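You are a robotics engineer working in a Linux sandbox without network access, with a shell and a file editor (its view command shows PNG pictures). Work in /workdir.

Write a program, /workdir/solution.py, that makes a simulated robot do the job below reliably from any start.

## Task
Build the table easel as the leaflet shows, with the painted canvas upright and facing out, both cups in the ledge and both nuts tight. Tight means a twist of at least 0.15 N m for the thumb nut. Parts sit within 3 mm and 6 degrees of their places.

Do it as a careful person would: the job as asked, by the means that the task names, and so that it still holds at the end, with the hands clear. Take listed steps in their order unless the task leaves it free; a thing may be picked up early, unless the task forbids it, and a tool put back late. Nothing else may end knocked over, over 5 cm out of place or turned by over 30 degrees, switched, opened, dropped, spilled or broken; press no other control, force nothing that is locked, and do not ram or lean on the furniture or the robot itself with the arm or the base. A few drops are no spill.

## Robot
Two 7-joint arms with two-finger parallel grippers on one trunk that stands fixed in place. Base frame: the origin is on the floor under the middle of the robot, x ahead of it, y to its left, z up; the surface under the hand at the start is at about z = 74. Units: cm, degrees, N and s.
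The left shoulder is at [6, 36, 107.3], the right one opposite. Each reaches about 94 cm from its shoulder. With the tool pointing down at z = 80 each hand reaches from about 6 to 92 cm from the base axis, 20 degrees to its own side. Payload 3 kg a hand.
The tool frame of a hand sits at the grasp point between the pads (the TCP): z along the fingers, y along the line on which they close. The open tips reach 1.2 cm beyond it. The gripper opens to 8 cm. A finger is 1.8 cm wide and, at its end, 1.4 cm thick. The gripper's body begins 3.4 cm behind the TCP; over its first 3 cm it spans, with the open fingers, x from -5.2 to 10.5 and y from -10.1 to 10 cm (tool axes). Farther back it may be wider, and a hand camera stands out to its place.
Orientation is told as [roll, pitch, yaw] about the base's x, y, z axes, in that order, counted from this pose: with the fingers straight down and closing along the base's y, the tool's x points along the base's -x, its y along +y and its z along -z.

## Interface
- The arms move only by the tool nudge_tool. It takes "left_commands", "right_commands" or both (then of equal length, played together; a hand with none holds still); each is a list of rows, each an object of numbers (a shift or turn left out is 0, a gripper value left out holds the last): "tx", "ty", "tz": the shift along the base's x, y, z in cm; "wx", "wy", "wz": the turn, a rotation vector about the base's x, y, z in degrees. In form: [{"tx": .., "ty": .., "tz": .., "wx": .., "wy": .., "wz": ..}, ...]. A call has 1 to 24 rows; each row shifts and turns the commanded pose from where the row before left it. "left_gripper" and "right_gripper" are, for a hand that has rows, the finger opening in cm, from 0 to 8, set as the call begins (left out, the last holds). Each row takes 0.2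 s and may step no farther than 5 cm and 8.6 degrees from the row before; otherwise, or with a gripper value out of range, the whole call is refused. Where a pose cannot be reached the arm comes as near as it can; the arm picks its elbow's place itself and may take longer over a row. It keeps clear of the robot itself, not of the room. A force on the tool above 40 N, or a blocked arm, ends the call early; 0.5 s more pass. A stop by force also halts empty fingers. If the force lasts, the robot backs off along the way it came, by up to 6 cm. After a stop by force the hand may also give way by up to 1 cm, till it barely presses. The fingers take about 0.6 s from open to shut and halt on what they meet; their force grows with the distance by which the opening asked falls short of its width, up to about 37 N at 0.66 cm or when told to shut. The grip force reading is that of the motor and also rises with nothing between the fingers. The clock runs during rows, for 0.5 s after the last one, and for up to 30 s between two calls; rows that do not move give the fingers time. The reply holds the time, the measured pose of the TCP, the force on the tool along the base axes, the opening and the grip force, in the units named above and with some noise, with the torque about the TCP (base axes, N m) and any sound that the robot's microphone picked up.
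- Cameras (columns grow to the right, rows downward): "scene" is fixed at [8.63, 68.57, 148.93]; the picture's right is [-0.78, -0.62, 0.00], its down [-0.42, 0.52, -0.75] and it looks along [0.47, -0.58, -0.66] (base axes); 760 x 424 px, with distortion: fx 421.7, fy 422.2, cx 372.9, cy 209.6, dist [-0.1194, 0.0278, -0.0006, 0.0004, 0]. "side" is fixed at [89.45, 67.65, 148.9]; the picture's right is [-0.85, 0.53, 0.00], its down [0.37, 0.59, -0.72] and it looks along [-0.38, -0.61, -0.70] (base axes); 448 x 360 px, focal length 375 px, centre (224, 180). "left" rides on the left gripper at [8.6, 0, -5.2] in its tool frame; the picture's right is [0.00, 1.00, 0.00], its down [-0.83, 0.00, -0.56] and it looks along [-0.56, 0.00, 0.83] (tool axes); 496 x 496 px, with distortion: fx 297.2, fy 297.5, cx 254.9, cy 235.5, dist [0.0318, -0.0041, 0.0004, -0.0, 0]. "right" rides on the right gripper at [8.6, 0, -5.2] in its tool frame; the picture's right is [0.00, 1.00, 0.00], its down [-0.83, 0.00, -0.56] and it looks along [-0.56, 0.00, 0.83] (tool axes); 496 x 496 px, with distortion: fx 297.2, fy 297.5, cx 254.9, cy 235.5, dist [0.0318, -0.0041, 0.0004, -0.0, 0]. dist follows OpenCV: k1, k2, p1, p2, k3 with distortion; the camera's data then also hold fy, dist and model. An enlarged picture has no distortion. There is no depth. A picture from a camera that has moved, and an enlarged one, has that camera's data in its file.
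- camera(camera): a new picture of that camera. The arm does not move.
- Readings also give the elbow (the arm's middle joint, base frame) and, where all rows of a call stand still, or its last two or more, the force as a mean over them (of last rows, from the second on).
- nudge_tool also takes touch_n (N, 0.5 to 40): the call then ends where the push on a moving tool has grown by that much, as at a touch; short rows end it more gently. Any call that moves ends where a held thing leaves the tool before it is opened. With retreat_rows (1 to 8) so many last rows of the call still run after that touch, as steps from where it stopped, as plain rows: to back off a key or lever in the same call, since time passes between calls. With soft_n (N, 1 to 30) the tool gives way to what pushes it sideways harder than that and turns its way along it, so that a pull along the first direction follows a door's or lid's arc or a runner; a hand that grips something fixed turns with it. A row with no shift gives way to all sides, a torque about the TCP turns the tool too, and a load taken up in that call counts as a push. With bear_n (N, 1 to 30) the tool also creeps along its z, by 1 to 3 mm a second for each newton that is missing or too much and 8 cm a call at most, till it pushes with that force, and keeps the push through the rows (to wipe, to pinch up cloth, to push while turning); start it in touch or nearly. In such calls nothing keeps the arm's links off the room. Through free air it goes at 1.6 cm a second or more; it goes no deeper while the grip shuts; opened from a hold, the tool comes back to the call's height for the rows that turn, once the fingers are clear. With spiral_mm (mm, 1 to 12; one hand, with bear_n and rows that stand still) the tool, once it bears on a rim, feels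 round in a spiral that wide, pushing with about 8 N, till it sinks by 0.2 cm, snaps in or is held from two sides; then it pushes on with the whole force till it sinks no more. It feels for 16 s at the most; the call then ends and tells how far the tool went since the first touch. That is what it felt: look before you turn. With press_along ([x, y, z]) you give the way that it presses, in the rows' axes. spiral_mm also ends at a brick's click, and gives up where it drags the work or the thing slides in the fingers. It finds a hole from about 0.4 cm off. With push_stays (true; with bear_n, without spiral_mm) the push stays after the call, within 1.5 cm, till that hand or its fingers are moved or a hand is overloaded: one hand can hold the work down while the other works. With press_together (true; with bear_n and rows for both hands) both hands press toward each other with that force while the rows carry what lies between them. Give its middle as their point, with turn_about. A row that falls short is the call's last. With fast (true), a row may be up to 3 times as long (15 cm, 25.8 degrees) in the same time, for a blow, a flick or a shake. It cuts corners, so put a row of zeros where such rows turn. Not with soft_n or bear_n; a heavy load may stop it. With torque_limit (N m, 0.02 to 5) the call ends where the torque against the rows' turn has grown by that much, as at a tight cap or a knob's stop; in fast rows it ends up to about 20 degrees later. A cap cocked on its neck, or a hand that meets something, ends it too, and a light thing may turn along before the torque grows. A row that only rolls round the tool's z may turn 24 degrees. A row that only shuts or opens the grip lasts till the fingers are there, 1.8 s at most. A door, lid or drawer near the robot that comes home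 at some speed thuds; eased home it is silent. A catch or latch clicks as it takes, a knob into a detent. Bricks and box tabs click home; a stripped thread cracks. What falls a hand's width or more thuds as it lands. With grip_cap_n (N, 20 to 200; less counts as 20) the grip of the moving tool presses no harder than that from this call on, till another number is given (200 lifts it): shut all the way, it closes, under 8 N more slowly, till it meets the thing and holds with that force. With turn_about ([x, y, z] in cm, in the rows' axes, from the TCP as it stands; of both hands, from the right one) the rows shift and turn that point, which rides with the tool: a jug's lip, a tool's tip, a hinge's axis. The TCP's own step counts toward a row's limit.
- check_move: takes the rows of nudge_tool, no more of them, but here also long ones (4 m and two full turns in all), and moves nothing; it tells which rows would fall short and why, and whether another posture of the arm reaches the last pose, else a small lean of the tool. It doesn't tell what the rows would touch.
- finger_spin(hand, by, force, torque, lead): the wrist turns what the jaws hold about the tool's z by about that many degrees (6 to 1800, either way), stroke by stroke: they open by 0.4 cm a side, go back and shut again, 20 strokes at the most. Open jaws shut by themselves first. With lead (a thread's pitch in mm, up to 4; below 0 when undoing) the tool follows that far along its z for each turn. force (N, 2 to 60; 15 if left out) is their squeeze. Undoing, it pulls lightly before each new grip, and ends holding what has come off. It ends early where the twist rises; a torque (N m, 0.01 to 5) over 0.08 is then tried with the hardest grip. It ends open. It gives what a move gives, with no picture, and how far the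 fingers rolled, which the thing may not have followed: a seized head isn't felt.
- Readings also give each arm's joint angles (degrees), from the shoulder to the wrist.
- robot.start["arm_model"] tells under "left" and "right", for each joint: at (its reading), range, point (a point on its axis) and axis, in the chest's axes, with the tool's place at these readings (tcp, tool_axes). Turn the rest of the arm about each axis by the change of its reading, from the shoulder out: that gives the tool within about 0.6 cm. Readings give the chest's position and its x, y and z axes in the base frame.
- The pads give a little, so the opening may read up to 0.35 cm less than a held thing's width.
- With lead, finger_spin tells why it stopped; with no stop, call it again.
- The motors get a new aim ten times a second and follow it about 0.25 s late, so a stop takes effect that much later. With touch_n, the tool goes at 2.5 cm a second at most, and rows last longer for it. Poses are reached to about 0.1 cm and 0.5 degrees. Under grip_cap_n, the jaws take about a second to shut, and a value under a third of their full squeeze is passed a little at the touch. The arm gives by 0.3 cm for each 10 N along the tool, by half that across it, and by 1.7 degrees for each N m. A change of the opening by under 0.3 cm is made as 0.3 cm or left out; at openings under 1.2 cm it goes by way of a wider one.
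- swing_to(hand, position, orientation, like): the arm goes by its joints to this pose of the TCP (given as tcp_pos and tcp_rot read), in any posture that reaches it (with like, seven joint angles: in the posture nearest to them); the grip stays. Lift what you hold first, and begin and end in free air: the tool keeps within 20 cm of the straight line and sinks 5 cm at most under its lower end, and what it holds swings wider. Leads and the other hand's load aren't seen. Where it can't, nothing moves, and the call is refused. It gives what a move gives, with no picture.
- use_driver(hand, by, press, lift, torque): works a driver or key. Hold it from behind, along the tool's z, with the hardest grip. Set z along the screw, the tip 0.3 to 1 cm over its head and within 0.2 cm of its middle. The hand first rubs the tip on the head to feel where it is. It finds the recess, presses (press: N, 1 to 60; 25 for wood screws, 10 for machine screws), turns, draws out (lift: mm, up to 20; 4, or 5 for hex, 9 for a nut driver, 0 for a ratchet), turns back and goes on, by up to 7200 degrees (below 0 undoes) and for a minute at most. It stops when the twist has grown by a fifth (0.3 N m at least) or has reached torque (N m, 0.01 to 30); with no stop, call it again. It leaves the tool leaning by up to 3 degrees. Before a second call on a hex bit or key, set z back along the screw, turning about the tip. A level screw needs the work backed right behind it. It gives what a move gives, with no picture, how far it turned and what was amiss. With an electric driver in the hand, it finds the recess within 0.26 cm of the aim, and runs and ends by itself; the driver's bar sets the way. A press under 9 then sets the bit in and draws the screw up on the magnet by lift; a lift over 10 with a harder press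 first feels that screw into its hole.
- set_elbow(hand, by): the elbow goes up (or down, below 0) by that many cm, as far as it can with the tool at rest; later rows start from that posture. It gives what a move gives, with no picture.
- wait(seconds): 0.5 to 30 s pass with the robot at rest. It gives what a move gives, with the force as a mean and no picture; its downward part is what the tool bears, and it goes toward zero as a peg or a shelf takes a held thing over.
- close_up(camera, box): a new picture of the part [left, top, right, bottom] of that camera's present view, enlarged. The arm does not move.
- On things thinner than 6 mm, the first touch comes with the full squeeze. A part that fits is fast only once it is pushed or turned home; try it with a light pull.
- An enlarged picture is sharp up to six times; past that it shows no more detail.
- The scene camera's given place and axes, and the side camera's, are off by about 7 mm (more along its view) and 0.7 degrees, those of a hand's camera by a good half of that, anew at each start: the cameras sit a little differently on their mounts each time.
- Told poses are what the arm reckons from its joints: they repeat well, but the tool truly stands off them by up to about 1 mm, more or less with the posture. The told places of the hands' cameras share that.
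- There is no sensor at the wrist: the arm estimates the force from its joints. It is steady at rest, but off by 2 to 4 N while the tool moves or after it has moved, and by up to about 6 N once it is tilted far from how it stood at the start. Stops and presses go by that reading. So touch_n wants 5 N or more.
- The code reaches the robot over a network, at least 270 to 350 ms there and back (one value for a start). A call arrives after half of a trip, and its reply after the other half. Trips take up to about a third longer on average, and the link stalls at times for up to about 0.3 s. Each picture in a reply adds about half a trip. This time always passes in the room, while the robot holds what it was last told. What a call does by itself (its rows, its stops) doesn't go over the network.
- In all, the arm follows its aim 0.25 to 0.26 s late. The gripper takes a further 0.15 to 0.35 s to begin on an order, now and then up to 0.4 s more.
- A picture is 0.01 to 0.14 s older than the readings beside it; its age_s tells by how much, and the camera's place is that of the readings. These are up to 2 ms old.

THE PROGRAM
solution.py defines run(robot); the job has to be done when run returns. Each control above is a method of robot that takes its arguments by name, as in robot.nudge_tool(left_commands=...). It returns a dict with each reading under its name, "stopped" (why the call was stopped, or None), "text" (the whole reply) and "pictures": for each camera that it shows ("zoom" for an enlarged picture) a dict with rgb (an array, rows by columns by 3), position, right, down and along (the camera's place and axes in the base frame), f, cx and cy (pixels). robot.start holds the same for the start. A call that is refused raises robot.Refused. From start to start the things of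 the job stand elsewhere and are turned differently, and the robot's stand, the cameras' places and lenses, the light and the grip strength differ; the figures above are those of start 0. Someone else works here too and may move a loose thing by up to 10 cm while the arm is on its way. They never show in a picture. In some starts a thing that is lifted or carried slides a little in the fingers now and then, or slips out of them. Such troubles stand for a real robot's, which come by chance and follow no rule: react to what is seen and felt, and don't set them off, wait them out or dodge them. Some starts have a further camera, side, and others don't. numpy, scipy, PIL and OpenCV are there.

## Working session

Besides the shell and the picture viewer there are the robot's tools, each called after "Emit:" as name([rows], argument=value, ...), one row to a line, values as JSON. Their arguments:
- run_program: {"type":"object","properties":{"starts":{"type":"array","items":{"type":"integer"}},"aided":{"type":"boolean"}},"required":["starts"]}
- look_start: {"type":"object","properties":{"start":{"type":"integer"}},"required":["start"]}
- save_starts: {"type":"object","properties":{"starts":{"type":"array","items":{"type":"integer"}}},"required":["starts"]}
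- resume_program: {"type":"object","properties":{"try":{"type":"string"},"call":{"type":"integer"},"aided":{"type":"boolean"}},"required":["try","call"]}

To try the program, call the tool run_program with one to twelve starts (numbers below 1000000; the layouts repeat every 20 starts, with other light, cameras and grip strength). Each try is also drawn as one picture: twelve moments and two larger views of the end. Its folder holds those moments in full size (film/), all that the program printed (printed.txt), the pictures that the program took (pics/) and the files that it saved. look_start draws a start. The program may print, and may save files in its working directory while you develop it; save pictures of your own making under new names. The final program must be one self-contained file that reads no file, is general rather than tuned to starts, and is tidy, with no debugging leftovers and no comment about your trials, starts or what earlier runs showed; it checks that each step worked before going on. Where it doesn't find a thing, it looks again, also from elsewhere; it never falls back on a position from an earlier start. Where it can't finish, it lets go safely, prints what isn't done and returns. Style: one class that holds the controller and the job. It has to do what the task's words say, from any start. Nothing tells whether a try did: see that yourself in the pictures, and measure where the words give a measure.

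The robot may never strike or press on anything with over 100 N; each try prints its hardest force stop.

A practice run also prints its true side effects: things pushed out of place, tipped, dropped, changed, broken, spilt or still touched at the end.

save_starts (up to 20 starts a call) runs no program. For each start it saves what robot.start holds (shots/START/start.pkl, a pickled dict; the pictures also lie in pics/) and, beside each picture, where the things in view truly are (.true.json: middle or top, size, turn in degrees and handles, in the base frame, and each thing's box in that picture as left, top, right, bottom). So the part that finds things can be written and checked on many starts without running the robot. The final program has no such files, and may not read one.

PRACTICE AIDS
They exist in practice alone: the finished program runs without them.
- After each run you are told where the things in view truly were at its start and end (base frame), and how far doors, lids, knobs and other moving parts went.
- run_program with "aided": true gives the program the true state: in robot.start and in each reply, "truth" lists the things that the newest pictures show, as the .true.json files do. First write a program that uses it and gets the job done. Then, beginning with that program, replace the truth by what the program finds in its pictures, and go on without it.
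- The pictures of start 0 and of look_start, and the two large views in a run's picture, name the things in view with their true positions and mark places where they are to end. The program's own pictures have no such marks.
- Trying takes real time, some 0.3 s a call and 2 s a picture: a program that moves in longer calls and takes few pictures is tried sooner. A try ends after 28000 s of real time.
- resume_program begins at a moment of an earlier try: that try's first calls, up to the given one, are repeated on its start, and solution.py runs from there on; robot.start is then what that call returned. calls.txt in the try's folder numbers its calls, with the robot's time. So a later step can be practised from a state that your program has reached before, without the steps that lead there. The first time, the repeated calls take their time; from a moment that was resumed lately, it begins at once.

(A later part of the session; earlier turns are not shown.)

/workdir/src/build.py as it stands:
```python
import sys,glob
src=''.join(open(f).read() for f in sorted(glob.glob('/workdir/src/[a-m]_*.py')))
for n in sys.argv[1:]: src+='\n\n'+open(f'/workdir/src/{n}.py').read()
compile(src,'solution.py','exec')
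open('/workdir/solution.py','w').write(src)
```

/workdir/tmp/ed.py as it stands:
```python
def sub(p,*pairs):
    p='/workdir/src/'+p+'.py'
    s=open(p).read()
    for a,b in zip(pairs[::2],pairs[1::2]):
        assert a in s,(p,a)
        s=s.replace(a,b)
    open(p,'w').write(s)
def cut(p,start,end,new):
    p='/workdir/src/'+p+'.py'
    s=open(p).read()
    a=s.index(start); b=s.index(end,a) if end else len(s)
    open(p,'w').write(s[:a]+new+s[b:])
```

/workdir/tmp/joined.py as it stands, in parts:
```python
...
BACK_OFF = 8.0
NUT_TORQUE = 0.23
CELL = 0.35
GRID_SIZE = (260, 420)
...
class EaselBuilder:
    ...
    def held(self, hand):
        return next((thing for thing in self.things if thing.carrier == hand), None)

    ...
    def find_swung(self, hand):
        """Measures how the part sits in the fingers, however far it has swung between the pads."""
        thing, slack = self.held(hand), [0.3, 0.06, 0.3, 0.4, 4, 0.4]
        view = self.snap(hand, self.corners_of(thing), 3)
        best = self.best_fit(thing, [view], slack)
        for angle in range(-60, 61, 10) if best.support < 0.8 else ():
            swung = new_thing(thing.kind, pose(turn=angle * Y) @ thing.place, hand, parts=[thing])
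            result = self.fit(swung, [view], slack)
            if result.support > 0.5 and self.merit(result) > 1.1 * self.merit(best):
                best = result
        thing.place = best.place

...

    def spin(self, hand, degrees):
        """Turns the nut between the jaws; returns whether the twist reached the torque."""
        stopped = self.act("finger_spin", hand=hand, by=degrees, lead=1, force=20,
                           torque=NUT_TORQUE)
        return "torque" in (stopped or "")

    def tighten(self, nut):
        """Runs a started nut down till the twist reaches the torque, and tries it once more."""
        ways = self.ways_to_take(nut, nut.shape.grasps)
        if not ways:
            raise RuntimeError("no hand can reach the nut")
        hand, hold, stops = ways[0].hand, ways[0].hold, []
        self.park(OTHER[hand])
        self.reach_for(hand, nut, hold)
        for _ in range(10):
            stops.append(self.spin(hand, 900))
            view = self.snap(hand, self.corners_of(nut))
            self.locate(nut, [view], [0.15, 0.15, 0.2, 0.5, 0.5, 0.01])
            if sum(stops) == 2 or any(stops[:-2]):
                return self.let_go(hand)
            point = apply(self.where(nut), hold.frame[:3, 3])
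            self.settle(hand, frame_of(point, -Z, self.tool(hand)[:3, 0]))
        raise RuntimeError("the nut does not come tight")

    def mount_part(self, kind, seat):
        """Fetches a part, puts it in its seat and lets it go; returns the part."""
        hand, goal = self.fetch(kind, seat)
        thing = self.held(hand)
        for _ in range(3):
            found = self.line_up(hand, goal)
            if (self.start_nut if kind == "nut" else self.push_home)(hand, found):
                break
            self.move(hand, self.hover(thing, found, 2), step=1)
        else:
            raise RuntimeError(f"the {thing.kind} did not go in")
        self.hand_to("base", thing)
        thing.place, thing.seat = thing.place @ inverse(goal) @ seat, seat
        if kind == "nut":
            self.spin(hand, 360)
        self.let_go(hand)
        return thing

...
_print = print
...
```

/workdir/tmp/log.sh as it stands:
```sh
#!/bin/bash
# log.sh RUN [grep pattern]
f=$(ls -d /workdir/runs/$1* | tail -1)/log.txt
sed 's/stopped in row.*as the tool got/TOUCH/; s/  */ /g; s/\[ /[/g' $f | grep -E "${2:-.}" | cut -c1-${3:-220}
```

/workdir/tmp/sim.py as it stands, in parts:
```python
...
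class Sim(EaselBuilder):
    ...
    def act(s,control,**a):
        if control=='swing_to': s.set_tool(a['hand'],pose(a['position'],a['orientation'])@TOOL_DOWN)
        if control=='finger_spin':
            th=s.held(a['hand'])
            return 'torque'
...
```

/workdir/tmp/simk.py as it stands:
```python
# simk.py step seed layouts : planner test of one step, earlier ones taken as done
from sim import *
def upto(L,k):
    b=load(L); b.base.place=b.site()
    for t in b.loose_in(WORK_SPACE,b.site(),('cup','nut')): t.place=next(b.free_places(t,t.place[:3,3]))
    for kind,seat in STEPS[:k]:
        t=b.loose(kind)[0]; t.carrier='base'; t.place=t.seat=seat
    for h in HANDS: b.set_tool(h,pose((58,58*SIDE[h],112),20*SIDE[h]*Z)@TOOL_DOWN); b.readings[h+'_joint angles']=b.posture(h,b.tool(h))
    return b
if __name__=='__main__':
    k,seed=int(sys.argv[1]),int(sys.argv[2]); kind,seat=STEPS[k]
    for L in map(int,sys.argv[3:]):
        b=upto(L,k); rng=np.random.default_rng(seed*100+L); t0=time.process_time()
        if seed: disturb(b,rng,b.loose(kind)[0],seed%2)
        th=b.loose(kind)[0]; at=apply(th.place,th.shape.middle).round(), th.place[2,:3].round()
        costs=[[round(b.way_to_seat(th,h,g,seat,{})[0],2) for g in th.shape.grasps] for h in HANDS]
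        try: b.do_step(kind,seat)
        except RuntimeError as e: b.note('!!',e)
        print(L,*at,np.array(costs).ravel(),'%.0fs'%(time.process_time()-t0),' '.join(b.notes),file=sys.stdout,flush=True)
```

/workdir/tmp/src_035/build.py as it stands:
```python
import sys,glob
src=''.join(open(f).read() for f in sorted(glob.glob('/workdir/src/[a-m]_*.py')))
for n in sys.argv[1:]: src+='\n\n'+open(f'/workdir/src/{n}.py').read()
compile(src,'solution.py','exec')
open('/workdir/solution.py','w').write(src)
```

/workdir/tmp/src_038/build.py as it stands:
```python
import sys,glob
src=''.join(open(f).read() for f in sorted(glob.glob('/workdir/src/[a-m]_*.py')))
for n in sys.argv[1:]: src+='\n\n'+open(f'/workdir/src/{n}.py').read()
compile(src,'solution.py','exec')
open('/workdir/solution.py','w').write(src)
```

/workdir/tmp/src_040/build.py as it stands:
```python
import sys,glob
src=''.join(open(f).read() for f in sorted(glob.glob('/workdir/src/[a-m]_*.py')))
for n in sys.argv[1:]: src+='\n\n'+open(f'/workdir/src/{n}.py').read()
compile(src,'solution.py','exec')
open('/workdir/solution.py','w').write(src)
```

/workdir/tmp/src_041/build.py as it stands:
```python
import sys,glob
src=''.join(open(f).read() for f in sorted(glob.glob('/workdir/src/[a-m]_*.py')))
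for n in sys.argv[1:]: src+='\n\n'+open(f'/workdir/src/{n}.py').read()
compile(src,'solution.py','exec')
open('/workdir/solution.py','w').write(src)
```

Emit:
resume_program(try="044_start254", call=620)

```text
start 254: the program ran to its end; ended at 1672 s after 16 calls; force stops 0; side effects: none; picture: runs/045_start254/film.png
truly, at the start (base frame, cm): easel base middle [45.9, 12.1, 76.2], turned -92.0 degrees; front stretcher middle [42.3, 34.2, 75.8], turned -92.0 degrees; upright middle [32.8, 38.1, 75.8], turned -169.0 degrees; corner brace middle [32.7, -1.5, 75.6], turned -115.0 degrees; corner brace middle [32.4, -9.2, 75.6], turned -115.0 degrees; upright middle [37.8, 37.9, 75.8], turned -169.0 degrees; corner brace middle [32.1, -16.8, 75.6], turned -115.0 degrees; corner brace middle [31.9, -24.5, 75.6], turned -115.0 degrees; canvas ledge middle [59.7, 41.2, 75.8], turned 115.0 degrees; painted canvas middle [54.6, -10.2, 82.4], turned -92.0 degrees; clamp rail middle [46.5, -9.4, 75.8], turned -92.0 degrees; dipper cup middle [55.7, -21.4, 76.6], turned 133.0 degrees; dipper cup middle [45.8, -22.5, 76.6], turned -55.0 degrees; thumb nut middle [45.8, 1.6, 75.5], turned -4.0 degrees; thumb nut middle [39.4, -7.2, 75.5], turned 88.0 degrees; long grey parts board middle [43.9, 12.2, 75.0], turned -92.0 degrees
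truly, at the end (base frame, cm): easel base middle [48.5, 14.9, 76.2], turned -92.0 degrees; front stretcher middle [40.9, 15.2, 77.8], turned -92.0 degrees; upright middle [48.9, 20.9, 88.0], turned -3.0 degrees; corner brace middle [51.9, 20.7, 79.0], turned -92.0 degrees; corner brace middle [51.5, 8.8, 79.0], turned -92.0 degrees; upright middle [48.3, 8.9, 88.0], turned 175.0 degrees; corner brace middle [45.6, 21.0, 79.0], turned 88.0 degrees; corner brace middle [45.2, 9.0, 79.0], turned 88.0 degrees; canvas ledge middle [47.6, 14.9, 82.4], turned -93.0 degrees; painted canvas middle [46.4, 15.0, 90.2], turned -93.0 degrees; clamp rail middle [47.4, 15.0, 98.1], turned -93.0 degrees; dipper cup middle [55.8, -21.4, 76.6], turned 133.0 degrees; dipper cup middle [45.8, -22.5, 76.6], turned -55.0 degrees; thumb nut middle [48.3, 8.9, 99.5], turned -120.0 degrees; thumb nut middle [39.4, -7.2, 75.5], turned 88.0 degrees; long grey parts board middle [43.9, 12.2, 75.0], turned -92.0 degrees
same | None | ['fingers rolled: 861.0', 'strokes: 7'] [-0.23, -0.17, 0.11] [-0.5, 0.5, -1.4] [47.99, 8.84, 100.65] [0.1, 0.1, -52.0] [36.9, 15.1, 10.7, 108.8, -3.2, 56.3, 100.9] 1477.3
same | the twist at the wrist rose to the torque asked for | ['fingers rolled: 529.0', 'strokes: 7', 'stopped: the twist at the wrist rose to the torque asked for'] [0.08, -0.04, -0.22] [-0.1, -1.0, 0.1] [48.01, 8.94, 100.59] [-0.3, -0.3, 133.9] [17.4, 17.3, 31.8, 108.7, -10.5, 56.6, -80.1] 1544.2
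same | None | ['fingers rolled: 721.0', 'strokes: 7'] [-0.17, -0.38, -0.05] [-2.3, 0.6, -0.4] [48.03, 8.87, 100.59] [0.1, 0.3, -51.0] [36.8, 15.2, 10.8, 108.7, -3.0, 56.3, 99.9] 1603.9
0.17 | the twist at the wrist rose to the torque asked for | ['fingers rolled: 8.0', 'strokes: 2', 'stopped: the twist at the wrist rose to the torque asked for'] [-0.17, -0.26, 0.02] [-0.3, 0.4, 0.3] [48.08, 8.86, 100.59] [-0.1, -0.2, 119.0] [19.1, 17.1, 29.9, 108.5, -10.0, 56.8, -65.6] 1624.5
f40 | the twist at the wrist rose to the torque asked for | ['fingers rolled: 11.0', 'strokes: 2', 'stopped: the twist at the wrist rose to the torque asked for'] [0.08, -0.17, 0.1] [-0.9, -0.8, -0.2] [48.07, 8.86, 100.59] [-0.4, -0.2, 92.7] [22.1, 16.5, 26.7, 108.8, -8.9, 56.3, -40.0] 1638.0
no lead | the twist at the wrist rose to the torque asked for | ['fingers rolled: 2.0', 'strokes: 2', 'stopped: the twist at the wrist rose to the torque asked for'] [-0.13, -0.34, -0.07] [-0.1, 0.4, -0.9] [48.12, 8.83, 100.56] [-0.3, -0.2, 84.5] [23.0, 16.4, 25.6, 108.8, -8.6, 56.3, -31.9] 1650.7
shut | None | ["right joints allow a turn about the tool's z of: [150.0, -200.0]"] [-0.15, -0.32, -0.05] [0.0, 0.3, -0.9] [48.12, 8.83, 100.56] [-0.3, -0.2, 84.5] [23.0, 16.4, 25.6, 108.8, -8.6, 56.3, -31.9] 1653.4
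0 [0.02, 0.08, 0.09] [-0.4, -0.2, 81.0] 27.0 2.42
1 [-0.06, -0.1, 0.14] [-0.4, -0.2, 76.9] 26.7 2.42
2 [-0.1, -0.02, 0.05] [-0.3, -0.2, 73.0] 27.1 2.42
3 [-0.23, 0.14, 0.16] [-0.3, -0.2, 68.9] 26.5 2.42
4 [-0.21, 0.03, 0.02] [-0.3, -0.2, 64.6] 27.1 2.34
5 [-0.29, 0.01, 0.04] [-0.3, -0.2, 60.7] 27.2 2.34
6 [-0.12, -0.05, 0.13] [-0.3, -0.2, 57.3] 27.0 2.34
7 [-0.31, 0.09, 0.34] [-0.2, -0.1, 53.1] 27.2 2.34
open | None | ["right joints allow a turn about the tool's z of: [120.0, -230.0]"] [-0.26, 0.14, 0.11] [0.1, 0.2, -0.6] [48.14, 8.8, 100.56] [-0.2, -0.1, 52.5] [26.5, 16.1, 21.9, 108.6, -7.4, 56.5, -0.9] 1671.8
```

```bash
cd /workdir && cat > src/x_t.py <<'EOF'
def run(robot):
    def show(r, tag):
        _print(tag, '|', r['stopped'], '|', [l for l in r['text'].split('\n') if l.startswith(('fingers', 'strokes'))], r['right_tcp_pos'], r['right_tcp_rot'], r['clock'])
    for k in range(8):
        show(robot.finger_spin(hand='right', by=360, lead=1, force=60, torque=0.23), 'f60')
    for k in range(4):
        show(robot.finger_spin(hand='right', by=360, lead=1, force=20, torque=0.23), 'f20')
    for k in range(4):
        show(robot.finger_spin(hand='right', by=360, lead=1, force=20, torque=0.19), 'f20 .19')
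EOF
python3 src/build.py x_dev x_t
```

```text
(no output)
```

Emit:
resume_program(try="044_start254", call=620)

```text
start 254: the program ran to its end; ended at 1746 s after 16 calls; force stops 0; side effects: none; picture: runs/046_start254/film.png
truly, at the start (base frame, cm): easel base middle [45.9, 12.1, 76.2], turned -92.0 degrees; front stretcher middle [42.3, 34.2, 75.8], turned -92.0 degrees; upright middle [32.8, 38.1, 75.8], turned -169.0 degrees; corner brace middle [32.7, -1.5, 75.6], turned -115.0 degrees; corner brace middle [32.4, -9.2, 75.6], turned -115.0 degrees; upright middle [37.8, 37.9, 75.8], turned -169.0 degrees; corner brace middle [32.1, -16.8, 75.6], turned -115.0 degrees; corner brace middle [31.9, -24.5, 75.6], turned -115.0 degrees; canvas ledge middle [59.7, 41.2, 75.8], turned 115.0 degrees; painted canvas middle [54.6, -10.2, 82.4], turned -92.0 degrees; clamp rail middle [46.5, -9.4, 75.8], turned -92.0 degrees; dipper cup middle [55.7, -21.4, 76.6], turned 133.0 degrees; dipper cup middle [45.8, -22.5, 76.6], turned -55.0 degrees; thumb nut middle [45.8, 1.6, 75.5], turned -4.0 degrees; thumb nut middle [39.4, -7.2, 75.5], turned 88.0 degrees; long grey parts board middle [43.9, 12.2, 75.0], turned -92.0 degrees
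truly, at the end (base frame, cm): easel base middle [48.5, 14.9, 76.2], turned -92.0 degrees; front stretcher middle [40.9, 15.2, 77.8], turned -92.0 degrees; upright middle [48.8, 20.9, 88.0], turned -3.0 degrees; corner brace middle [51.9, 20.8, 79.0], turned -92.0 degrees; corner brace middle [51.5, 8.8, 79.0], turned -92.0 degrees; upright middle [48.3, 8.9, 88.0], turned 175.0 degrees; corner brace middle [45.6, 21.0, 79.0], turned 88.0 degrees; corner brace middle [45.2, 9.0, 79.0], turned 88.0 degrees; canvas ledge middle [47.6, 14.9, 82.4], turned -93.0 degrees; painted canvas middle [46.4, 15.0, 90.2], turned -93.0 degrees; clamp rail middle [47.3, 15.0, 98.0], turned -92.0 degrees; dipper cup middle [55.8, -21.4, 76.6], turned 133.0 degrees; dipper cup middle [45.8, -22.5, 76.6], turned -55.0 degrees; thumb nut middle [48.3, 8.9, 99.5], turned -121.0 degrees; thumb nut middle [39.4, -7.2, 75.5], turned 88.0 degrees; long grey parts board middle [43.9, 12.2, 75.0], turned -92.0 degrees
f60 | the twist at the wrist rose to the torque asked for | ['fingers rolled: 22.0', 'strokes: 2'] [48.06, 8.88, 100.61] [0.0, -0.2, 62.5] 1423.1
f60 | the twist at the wrist rose to the torque asked for | ['fingers rolled: 2.0', 'strokes: 2'] [48.09, 8.86, 100.6] [-0.1, -0.2, 58.3] 1436.2
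f60 | the twist at the wrist rose to the torque asked for | ['fingers rolled: 2.0', 'strokes: 2'] [48.07, 8.87, 100.58] [-0.2, -0.2, 51.6] 1449.4
f60 | the twist at the wrist rose to the torque asked for | ['fingers rolled: 49.0', 'strokes: 2'] [48.13, 8.8, 100.6] [-0.4, 0.1, 59.5] 1465.9
f60 | the twist at the wrist rose to the torque asked for | ['fingers rolled: 2.0', 'strokes: 2'] [48.15, 8.77, 100.6] [-0.2, 0.1, 57.3] 1479.0
f60 | the twist at the wrist rose to the torque asked for | ['fingers rolled: 2.0', 'strokes: 2'] [48.11, 8.82, 100.6] [-0.2, 0.2, 49.6] 1492.2
f60 | the twist at the wrist rose to the torque asked for | ['fingers rolled: 12.0', 'strokes: 2'] [48.13, 8.88, 100.56] [0.0, 0.2, 21.8] 1506.7
f60 | the twist at the wrist rose to the torque asked for | ['fingers rolled: 2.0', 'strokes: 2'] [48.1, 8.89, 100.56] [-0.1, 0.3, 14.8] 1520.0
f20 | None | ['fingers rolled: 360.0', 'strokes: 3'] [48.09, 8.82, 100.55] [0.3, -0.1, 14.6] 1554.3
f20 | None | ['fingers rolled: 360.0', 'strokes: 3'] [47.97, 8.87, 100.55] [0.7, 0.0, 14.2] 1588.8
f20 | the twist at the wrist rose to the torque asked for | ['fingers rolled: 238.0', 'strokes: 5'] [48.12, 8.77, 100.53] [-0.5, -0.6, 130.0] 1631.2
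f20 | None | ['fingers rolled: 360.0', 'strokes: 3'] [48.02, 8.81, 100.53] [0.6, 0.2, -50.1] 1655.6
f20 .19 | the twist at the wrist rose to the torque asked for | ['fingers rolled: 36.0', 'strokes: 2'] [47.98, 8.8, 100.46] [-0.4, -1.0, 91.6] 1678.2
f20 .19 | the twist at the wrist rose to the torque asked for | ['fingers rolled: 144.0', 'strokes: 4'] [47.94, 8.8, 100.49] [-0.8, -0.4, 125.0] 1705.6
f20 .19 | the twist at the wrist rose to the torque asked for | ['fingers rolled: 52.0', 'strokes: 2'] [47.87, 8.83, 100.54] [-0.8, -0.3, 128.6] 1721.8
f20 .19 | None | ['fingers rolled: 360.0', 'strokes: 3'] [47.98, 8.77, 100.54] [0.9, 0.3, -51.2] 1745.5
```

```bash
cd /workdir/tmp && cat > e.py <<'EOF'
from ed import *
sub('a_model', 'NUT_TORQUE = 0.23\n', 'NUT_SPINS = [(20, 0.23)] * 3 + [(30, 0.23)] * 2 + [(60, 0.23)] + [(60, 0.18)] * 4\n')
sub('f_handle', '''    def spin(self, hand, degrees):
        """Turns the nut between the jaws; returns whether the twist reached the torque."""
        stopped = self.act("finger_spin", hand=hand, by=degrees, lead=1, force=20,
                           torque=NUT_TORQUE)
''', '''    def spin(self, hand, degrees, squeeze, torque):
        """Turns the nut between the jaws; returns whether the twist reached the torque."""
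        stopped = self.act("finger_spin", hand=hand, by=degrees, lead=1, force=squeeze,
                           torque=torque)
''', '''        """Runs a started nut down till the twist reaches the torque, and tries it once more."""
''', '''        """Runs a started nut down till the twist reaches the torque, and tries it once more.

        The later spins squeeze harder, as the pads may slide round a nut that is down.
        """
''', '''        for _ in range(10):
            stops.append(self.spin(hand, 900))
''', '''        for squeeze, torque in NUT_SPINS:
            stops.append(self.spin(hand, 900, squeeze, torque))
''', '''            self.spin(hand, 360)
''', '''            self.spin(hand, 360, *NUT_SPINS[0])
''', '''        thing, slack = self.held(hand), [0.3, 0.06, 0.3, 0.4, 4, 0.4]
''', '''        thing, slack = self.held(hand), [0.3, 0.08, 0.3, 0.5, 4, 0.5]
''')
EOF
python3 e.py && cd .. && python3 src/build.py x_dev x_run1 && echo '{"verbose":2,"tries":6,"state":"/workdir/runs/044_start254/state_10.pkl","first":10,"last":12}' > tmp/dev.json; grep "== 10" runs/044_start244/log.txt runs/040_start214/log.txt; grep -n "def \|class " tmp/sim.py
```

```text
runs/044_start244/log.txt:[722] == 10 cpu 187
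runs/040_start214/log.txt:[604] == 10 cpu 109
7:class Sim(EaselBuilder):
10:    def note(s,*a): s.notes.append(' '.join(map(str,a)))
11:    def set_tool(s,hand,T):
14:    def follow(s,hand,path,step=0,grip=None,rest=0,**o):
20:    def act(s,control,**a):
25:    def can_follow(s,hand,path): return True
26:    def snap(s,*a,**k): return None
27:    def locate(s,*a,**k): pass
28:    def check_hold(s,hand): pass
29:    def check_way_round(s,*a): pass
30:    def find_front(s,*a): pass
31:    def find_seat(s,kind,seat,*a): return seat
32:    def find_easel(s,*a,**k): return True
33:    def inspect(s,thing): thing.place=thing.seat
34:    def take(s,hand,thing,hold):
38:    def set_down(s,*a):
40:    def way_cost(s): pass
41:def load(L):
51:def disturb(b,rng,thing,anyrest):
62:def simulate(L,seed=0,stop=None):
```

Emit:
resume_program(try="044_start254", call=566)

```text
start 254: the program ran to its end; ended at 1833 s after 156 calls; force stops 0; side effects: none; picture: runs/047_start254/film.png
truly, at the start (base frame, cm): easel base middle [45.9, 12.1, 76.2], turned -92.0 degrees; front stretcher middle [42.3, 34.2, 75.8], turned -92.0 degrees; upright middle [32.8, 38.1, 75.8], turned -169.0 degrees; corner brace middle [32.7, -1.5, 75.6], turned -115.0 degrees; corner brace middle [32.4, -9.2, 75.6], turned -115.0 degrees; upright middle [37.8, 37.9, 75.8], turned -169.0 degrees; corner brace middle [32.1, -16.8, 75.6], turned -115.0 degrees; corner brace middle [31.9, -24.5, 75.6], turned -115.0 degrees; canvas ledge middle [59.7, 41.2, 75.8], turned 115.0 degrees; painted canvas middle [54.6, -10.2, 82.4], turned -92.0 degrees; clamp rail middle [46.5, -9.4, 75.8], turned -92.0 degrees; dipper cup middle [55.7, -21.4, 76.6], turned 133.0 degrees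; dipper cup middle [45.8, -22.5, 76.6], turned -55.0 degrees; thumb nut middle [45.8, 1.6, 75.5], turned -4.0 degrees; thumb nut middle [39.4, -7.2, 75.5], turned 88.0 degrees; long grey parts board middle [43.9, 12.2, 75.0], turned -92.0 degrees
truly, at the end (base frame, cm): easel base middle [48.5, 14.9, 76.2], turned -92.0 degrees; front stretcher middle [40.9, 15.2, 77.8], turned -92.0 degrees; upright middle [48.6, 20.9, 88.0], turned -6.0 degrees; corner brace middle [51.9, 20.8, 79.0], turned -92.0 degrees; corner brace middle [51.5, 8.8, 79.0], turned -92.0 degrees; upright middle [48.3, 8.9, 88.0], turned 175.0 degrees; corner brace middle [45.6, 21.0, 79.0], turned 88.0 degrees; corner brace middle [45.2, 9.0, 79.0], turned 88.0 degrees; canvas ledge middle [47.5, 14.9, 82.4], turned -92.0 degrees; painted canvas middle [46.4, 14.9, 90.2], turned -92.0 degrees; clamp rail middle [47.2, 15.0, 98.0], turned -92.0 degrees; dipper cup middle [55.8, -21.4, 76.6], turned 133.0 degrees; dipper cup middle [45.8, -22.5, 76.6], turned -55.0 degrees; thumb nut middle [48.2, 8.9, 99.5], turned -121.0 degrees; thumb nut middle [48.5, 20.8, 99.6], turned -137.0 degrees; yellow t-shirt middle [65.7, -45.4, 76.8], its own corners (two of the hem, then the upper outer ends) [[72.0, -47.2, 74.2], [69.1, -38.5, 74.2], [66.1, -35.8, 74.1], [70.1, -53.6, 74.1]], the middle of its top edge [55.7, -43.3, 74.2], 20% lying open
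[634] Trouble: the nut is not where it was expected.
[722] FINISHED
```

```bash
cd /workdir/tmp && ./log.sh 047 "finger_spin|text|shortfall|inspect|Trouble|take|==" 260; awk '{if ($4=="finger_spin") printf "%d ", $2-p; p=$2}' ../runs/047_start254/calls.txt
```

```text
[569] take nut left at [38.9 -13.9 76.3] z [-0. 0. -1.] x [0.03 1. 0. ]
[594] shortfall 1.61
[596] shortfall 0.80
[597] shortfall 0.81
[598] finger_spin left {'hand': 'left', 'by': 360, 'lead': 1, 'force': 20, 'torque': 0.23} -> None F [-0.6, 2.0, -0.4] at [48.27 8.78 100.98] op 3.81
[598] text: ['fingers rolled: 360.0', 'strokes: 3']
[612] finger_spin right {'hand': 'right', 'by': 900, 'lead': 1, 'force': 20, 'torque': 0.23} -> None F [-0.5, -0.3, 0.7] at [48.3 9.02 100.9 ] op 3.74
[612] text: ['fingers rolled: 900.0', 'strokes: 6']
[615] finger_spin right {'hand': 'right', 'by': 900, 'lead': 1, 'force': 20, 'torque': 0.23} -> None F [-1.3, 0.0, -0.3] at [48.24 8.84 100.62] op 3.74
[615] text: ['fingers rolled: 900.0', 'strokes: 6']
[620] finger_spin right {'hand': 'right', 'by': 900, 'lead': 1, 'force': 20, 'torque': 0.23} -> the twist at the wrist rose to the torque asked for F [0.4, -0.3, -0.1] at [48.09 8.91 100.57] op 3.74
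[620] text: ['fingers rolled: 2.0', 'strokes: 2', 'stopped: the twist at the wrist rose to the torque asked for']
[625] finger_spin right {'hand': 'right', 'by': 900, 'lead': 1, 'force': 30, 'torque': 0.23} -> the twist at the wrist rose to the torque asked for F [-0.2, -1.3, 1.0] at [48.15 8.94 100.6 ] op 3.64
[625] text: ['fingers rolled: 2.0', 'strokes: 2', 'stopped: the twist at the wrist rose to the torque asked for']
[629] shortfall 0.03
[629] inspect nut [0.02 -0.01 0.02] [0.9 -0.6 0.2]
[629] == 11 cpu 12
[629] take nut right at [39.2 -7.3 76.3] z [-0. -0. -1.] x [-0.87 -0.49 0. ]
Trouble: the nut is not where it was expected.
[656] == t656 cpu 17
[656] take nut right at [31.5 -8.4 76.3] z [-0. -0. -1.] x [-0.5 -0.87 0. ]
[681] shortfall 1.65
[683] shortfall 0.66
[684] shortfall 0.70
[685] finger_spin right {'hand': 'right', 'by': 360, 'lead': 1, 'force': 20, 'torque': 0.23} -> None F [-0.1, 0.7, -0.2] at [48.62 21. 101.04] op 3.74
[685] text: ['fingers rolled: 360.0', 'strokes: 3']
[695] finger_spin right {'hand': 'right', 'by': 900, 'lead': 1, 'force': 20, 'torque': 0.23} -> None F [-0.7, 0.6, 0.2] at [48.62 20.87 100.77] op 3.74
[695] text: ['fingers rolled: 900.0', 'strokes: 6']
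[698] finger_spin right {'hand': 'right', 'by': 900, 'lead': 1, 'force': 20, 'torque': 0.23} -> None F [-1.5, 1.0, -1.1] at [48.58 20.78 100.68] op 3.74
[698] text: ['fingers rolled: 900.0', 'strokes: 6']
[703] finger_spin right {'hand': 'right', 'by': 900, 'lead': 1, 'force': 20, 'torque': 0.23} -> None F [-0.9, -0.3, -0.7] at [48.47 20.89 100.36] op 3.74
[703] text: ['fingers rolled: 791.0', 'strokes: 6']
[706] finger_spin right {'hand': 'right', 'by': 900, 'lead': 1, 'force': 30, 'torque': 0.23} -> the twist at the wrist rose to the torque asked for F [-1.1, 0.2, -0.9] at [48.56 20.94 100.51] op 3.85
[706] text: ['fingers rolled: 2.0', 'strokes: 2', 'stopped: the twist at the wrist rose to the torque asked for']
[711] finger_spin right {'hand': 'right', 'by': 900, 'lead': 1, 'force': 30, 'torque': 0.23} -> the twist at the wrist rose to the torque asked for F [-0.3, -0.3, -0.2] at [48.46 20.8 100.56] op 3.64
[711] text: ['fingers rolled: 2.0', 'strokes: 2', 'stopped: the twist at the wrist rose to the torque asked for']
[718] shortfall 0.11
[718] inspect nut [-0.07 -0.08 -0.18] [-0.1 0.3 -0. ] [0.1 -0.03 0.11] [0.6 0.1 -0.5]
[718] == 12 cpu 28
28 53 61 12 12 19 62 62 66 21 12 
```

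```bash
cd /workdir && grep finger_spin runs/044_start244/calls.txt | head -5 && cat > src/x_t.py <<'EOF'
def run(robot):
    def show(r, tag):
        _print(tag, '|', r['stopped'], '|', [l for l in r['text'].split('\n') if not l.startswith(('left_', 'right_', 'chest', 'clock', 'stopped'))], r['right_tcp_pos'], r['right_tcp_rot'], r['clock'])
    for k in range(14):
        f = (30, 60)[k % 2]
        show(robot.finger_spin(hand='right', by=240, lead=1, force=f, torque=(0.23, 0.18)[k % 4 == 1]), f'f{f}')
EOF
python3 src/build.py x_dev x_t
```

```text
751 1478.0 s finger_spin
762 1557.6 s finger_spin
767 1626.5 s finger_spin
772 1654.2 s finger_spin
777 1674.3 s finger_spin
```

Emit:
resume_program(try="044_start244", call=761)

```text
start 244: the program ran to its end; ended at 1761 s after 14 calls; force stops 0; side effects: none; picture: runs/048_start244/film.png
truly, at the start (base frame, cm): easel base middle [62.9, 17.9, 76.2], turned 97.0 degrees; front stretcher middle [53.9, 36.6, 75.8], turned -90.0 degrees; upright middle [44.2, 40.2, 75.8], turned -163.0 degrees; corner brace middle [45.4, 0.6, 75.6], turned -112.0 degrees; corner brace middle [45.4, -7.1, 75.6], turned -112.0 degrees; upright middle [49.2, 40.1, 75.8], turned -163.0 degrees; corner brace middle [45.4, -14.8, 75.6], turned -112.0 degrees; corner brace middle [45.4, -22.5, 75.6], turned -112.0 degrees; canvas ledge middle [71.0, 42.7, 75.8], turned 28.0 degrees; painted canvas middle [67.6, -7.4, 82.4], turned -90.0 degrees; clamp rail middle [59.4, -6.9, 75.8], turned -90.0 degrees; dipper cup middle [56.3, -25.3, 76.6], turned -121.0 degrees; dipper cup middle [43.5, 9.7, 76.6], turned -46.0 degrees; thumb nut middle [54.5, 4.1, 75.5], turned -86.0 degrees; thumb nut middle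 [50.7, -5.5, 75.5], turned -155.0 degrees; long grey parts board middle [56.2, 14.6, 75.0], turned -90.0 degrees
truly, at the end (base frame, cm): easel base middle [52.0, 17.7, 76.2], turned -91.0 degrees; front stretcher middle [44.3, 17.8, 77.8], turned 90.0 degrees; upright middle [52.1, 23.7, 88.0], turned 89.0 degrees; corner brace middle [55.1, 11.7, 79.0], turned -91.0 degrees; corner brace middle [55.3, 23.7, 79.0], turned -91.0 degrees; upright middle [52.0, 11.7, 88.0], turned -3.0 degrees; corner brace middle [48.9, 23.8, 79.0], turned 90.0 degrees; corner brace middle [48.8, 11.8, 79.0], turned 89.0 degrees; canvas ledge middle [51.0, 17.8, 82.4], turned -91.0 degrees; painted canvas middle [49.8, 17.7, 90.2], turned -90.0 degrees; clamp rail middle [50.8, 17.7, 98.0], turned -90.0 degrees; dipper cup middle [56.3, -25.3, 76.6], turned -121.0 degrees; dipper cup middle [52.1, -11.4, 76.6], turned -51.0 degrees; thumb nut middle [52.0, 11.7, 99.5], turned 4.0 degrees; thumb nut middle [50.7, -5.5, 75.5], turned -155.0 degrees; long grey parts board middle [56.2, 14.6, 75.0], turned -90.0 degrees
f30 | None | ['fingers rolled: 240.0', 'strokes: 3'] [51.85, 11.75, 100.97] [-0.3, -0.1, 88.0] 1521.9
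f60 | None | ['fingers rolled: 240.0', 'strokes: 3'] [51.82, 11.69, 100.94] [0.0, -0.2, 27.8] 1541.3
f30 | None | ['fingers rolled: 240.0', 'strokes: 2'] [51.9, 11.63, 100.88] [0.4, -0.1, -32.4] 1559.6
f60 | None | ['fingers rolled: 240.0', 'strokes: 3'] [51.9, 11.66, 100.8] [-0.3, -0.2, 87.3] 1588.3
f30 | None | ['fingers rolled: 240.0', 'strokes: 3'] [51.8, 11.68, 100.72] [0.0, -0.3, 27.6] 1607.7
f60 | None | ['fingers rolled: 240.0', 'strokes: 2'] [51.8, 11.58, 100.67] [0.6, -0.3, -32.7] 1626.9
f30 | None | ['fingers rolled: 240.0', 'strokes: 3'] [51.73, 11.68, 100.63] [0.3, -0.8, 87.3] 1655.0
f60 | the twist at the wrist rose to the torque asked for | ['fingers rolled: 144.0', 'strokes: 4'] [51.73, 11.78, 100.6] [-0.1, -0.7, 114.6] 1681.5
f30 | the twist at the wrist rose to the torque asked for | ['fingers rolled: 2.0', 'strokes: 2'] [51.75, 11.73, 100.6] [-0.3, -0.6, 109.0] 1694.3
f60 | the twist at the wrist rose to the torque asked for | ['fingers rolled: 2.0', 'strokes: 2'] [51.67, 11.8, 100.62] [-0.4, -0.7, 101.0] 1707.8
f30 | the twist at the wrist rose to the torque asked for | ['fingers rolled: 12.0', 'strokes: 2'] [51.72, 11.75, 100.62] [-0.1, -1.1, 74.6] 1721.5
f60 | the twist at the wrist rose to the torque asked for | ['fingers rolled: 2.0', 'strokes: 2'] [51.78, 11.68, 100.64] [-0.2, -1.2, 71.0] 1734.4
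f30 | the twist at the wrist rose to the torque asked for | ['fingers rolled: 2.0', 'strokes: 2'] [51.76, 11.65, 100.63] [-0.2, -1.2, 63.2] 1747.3
f60 | the twist at the wrist rose to the torque asked for | ['fingers rolled: 2.0', 'strokes: 2'] [51.73, 11.65, 100.6] [-0.1, -1.2, 56.7] 1760.7
```

```bash
cd /workdir && sed -i 's/    def check_hold(s,hand): pass/    def check_hold(s,hand): pass\n    def find_swung(s,hand): pass/' tmp/sim.py && python3 src/build.py && awk 'length>100{print FILENAME": "FNR}' solution.py; wc -l solution.py; rm -rf tmp/src_049 && cp -r src tmp/src_049; echo '{"verbose":1,"tries":6}' > tmp/dev.json; cd tmp; export OMP_NUM_THREADS=1; (python3 simk.py 7 1 $(seq 9 19) > simk7.txt 2>&1; python3 sim.py 1 $(seq 0 19) > sim1.txt 2>&1) & 
sleep 1
```

```text
2085 solution.py
```

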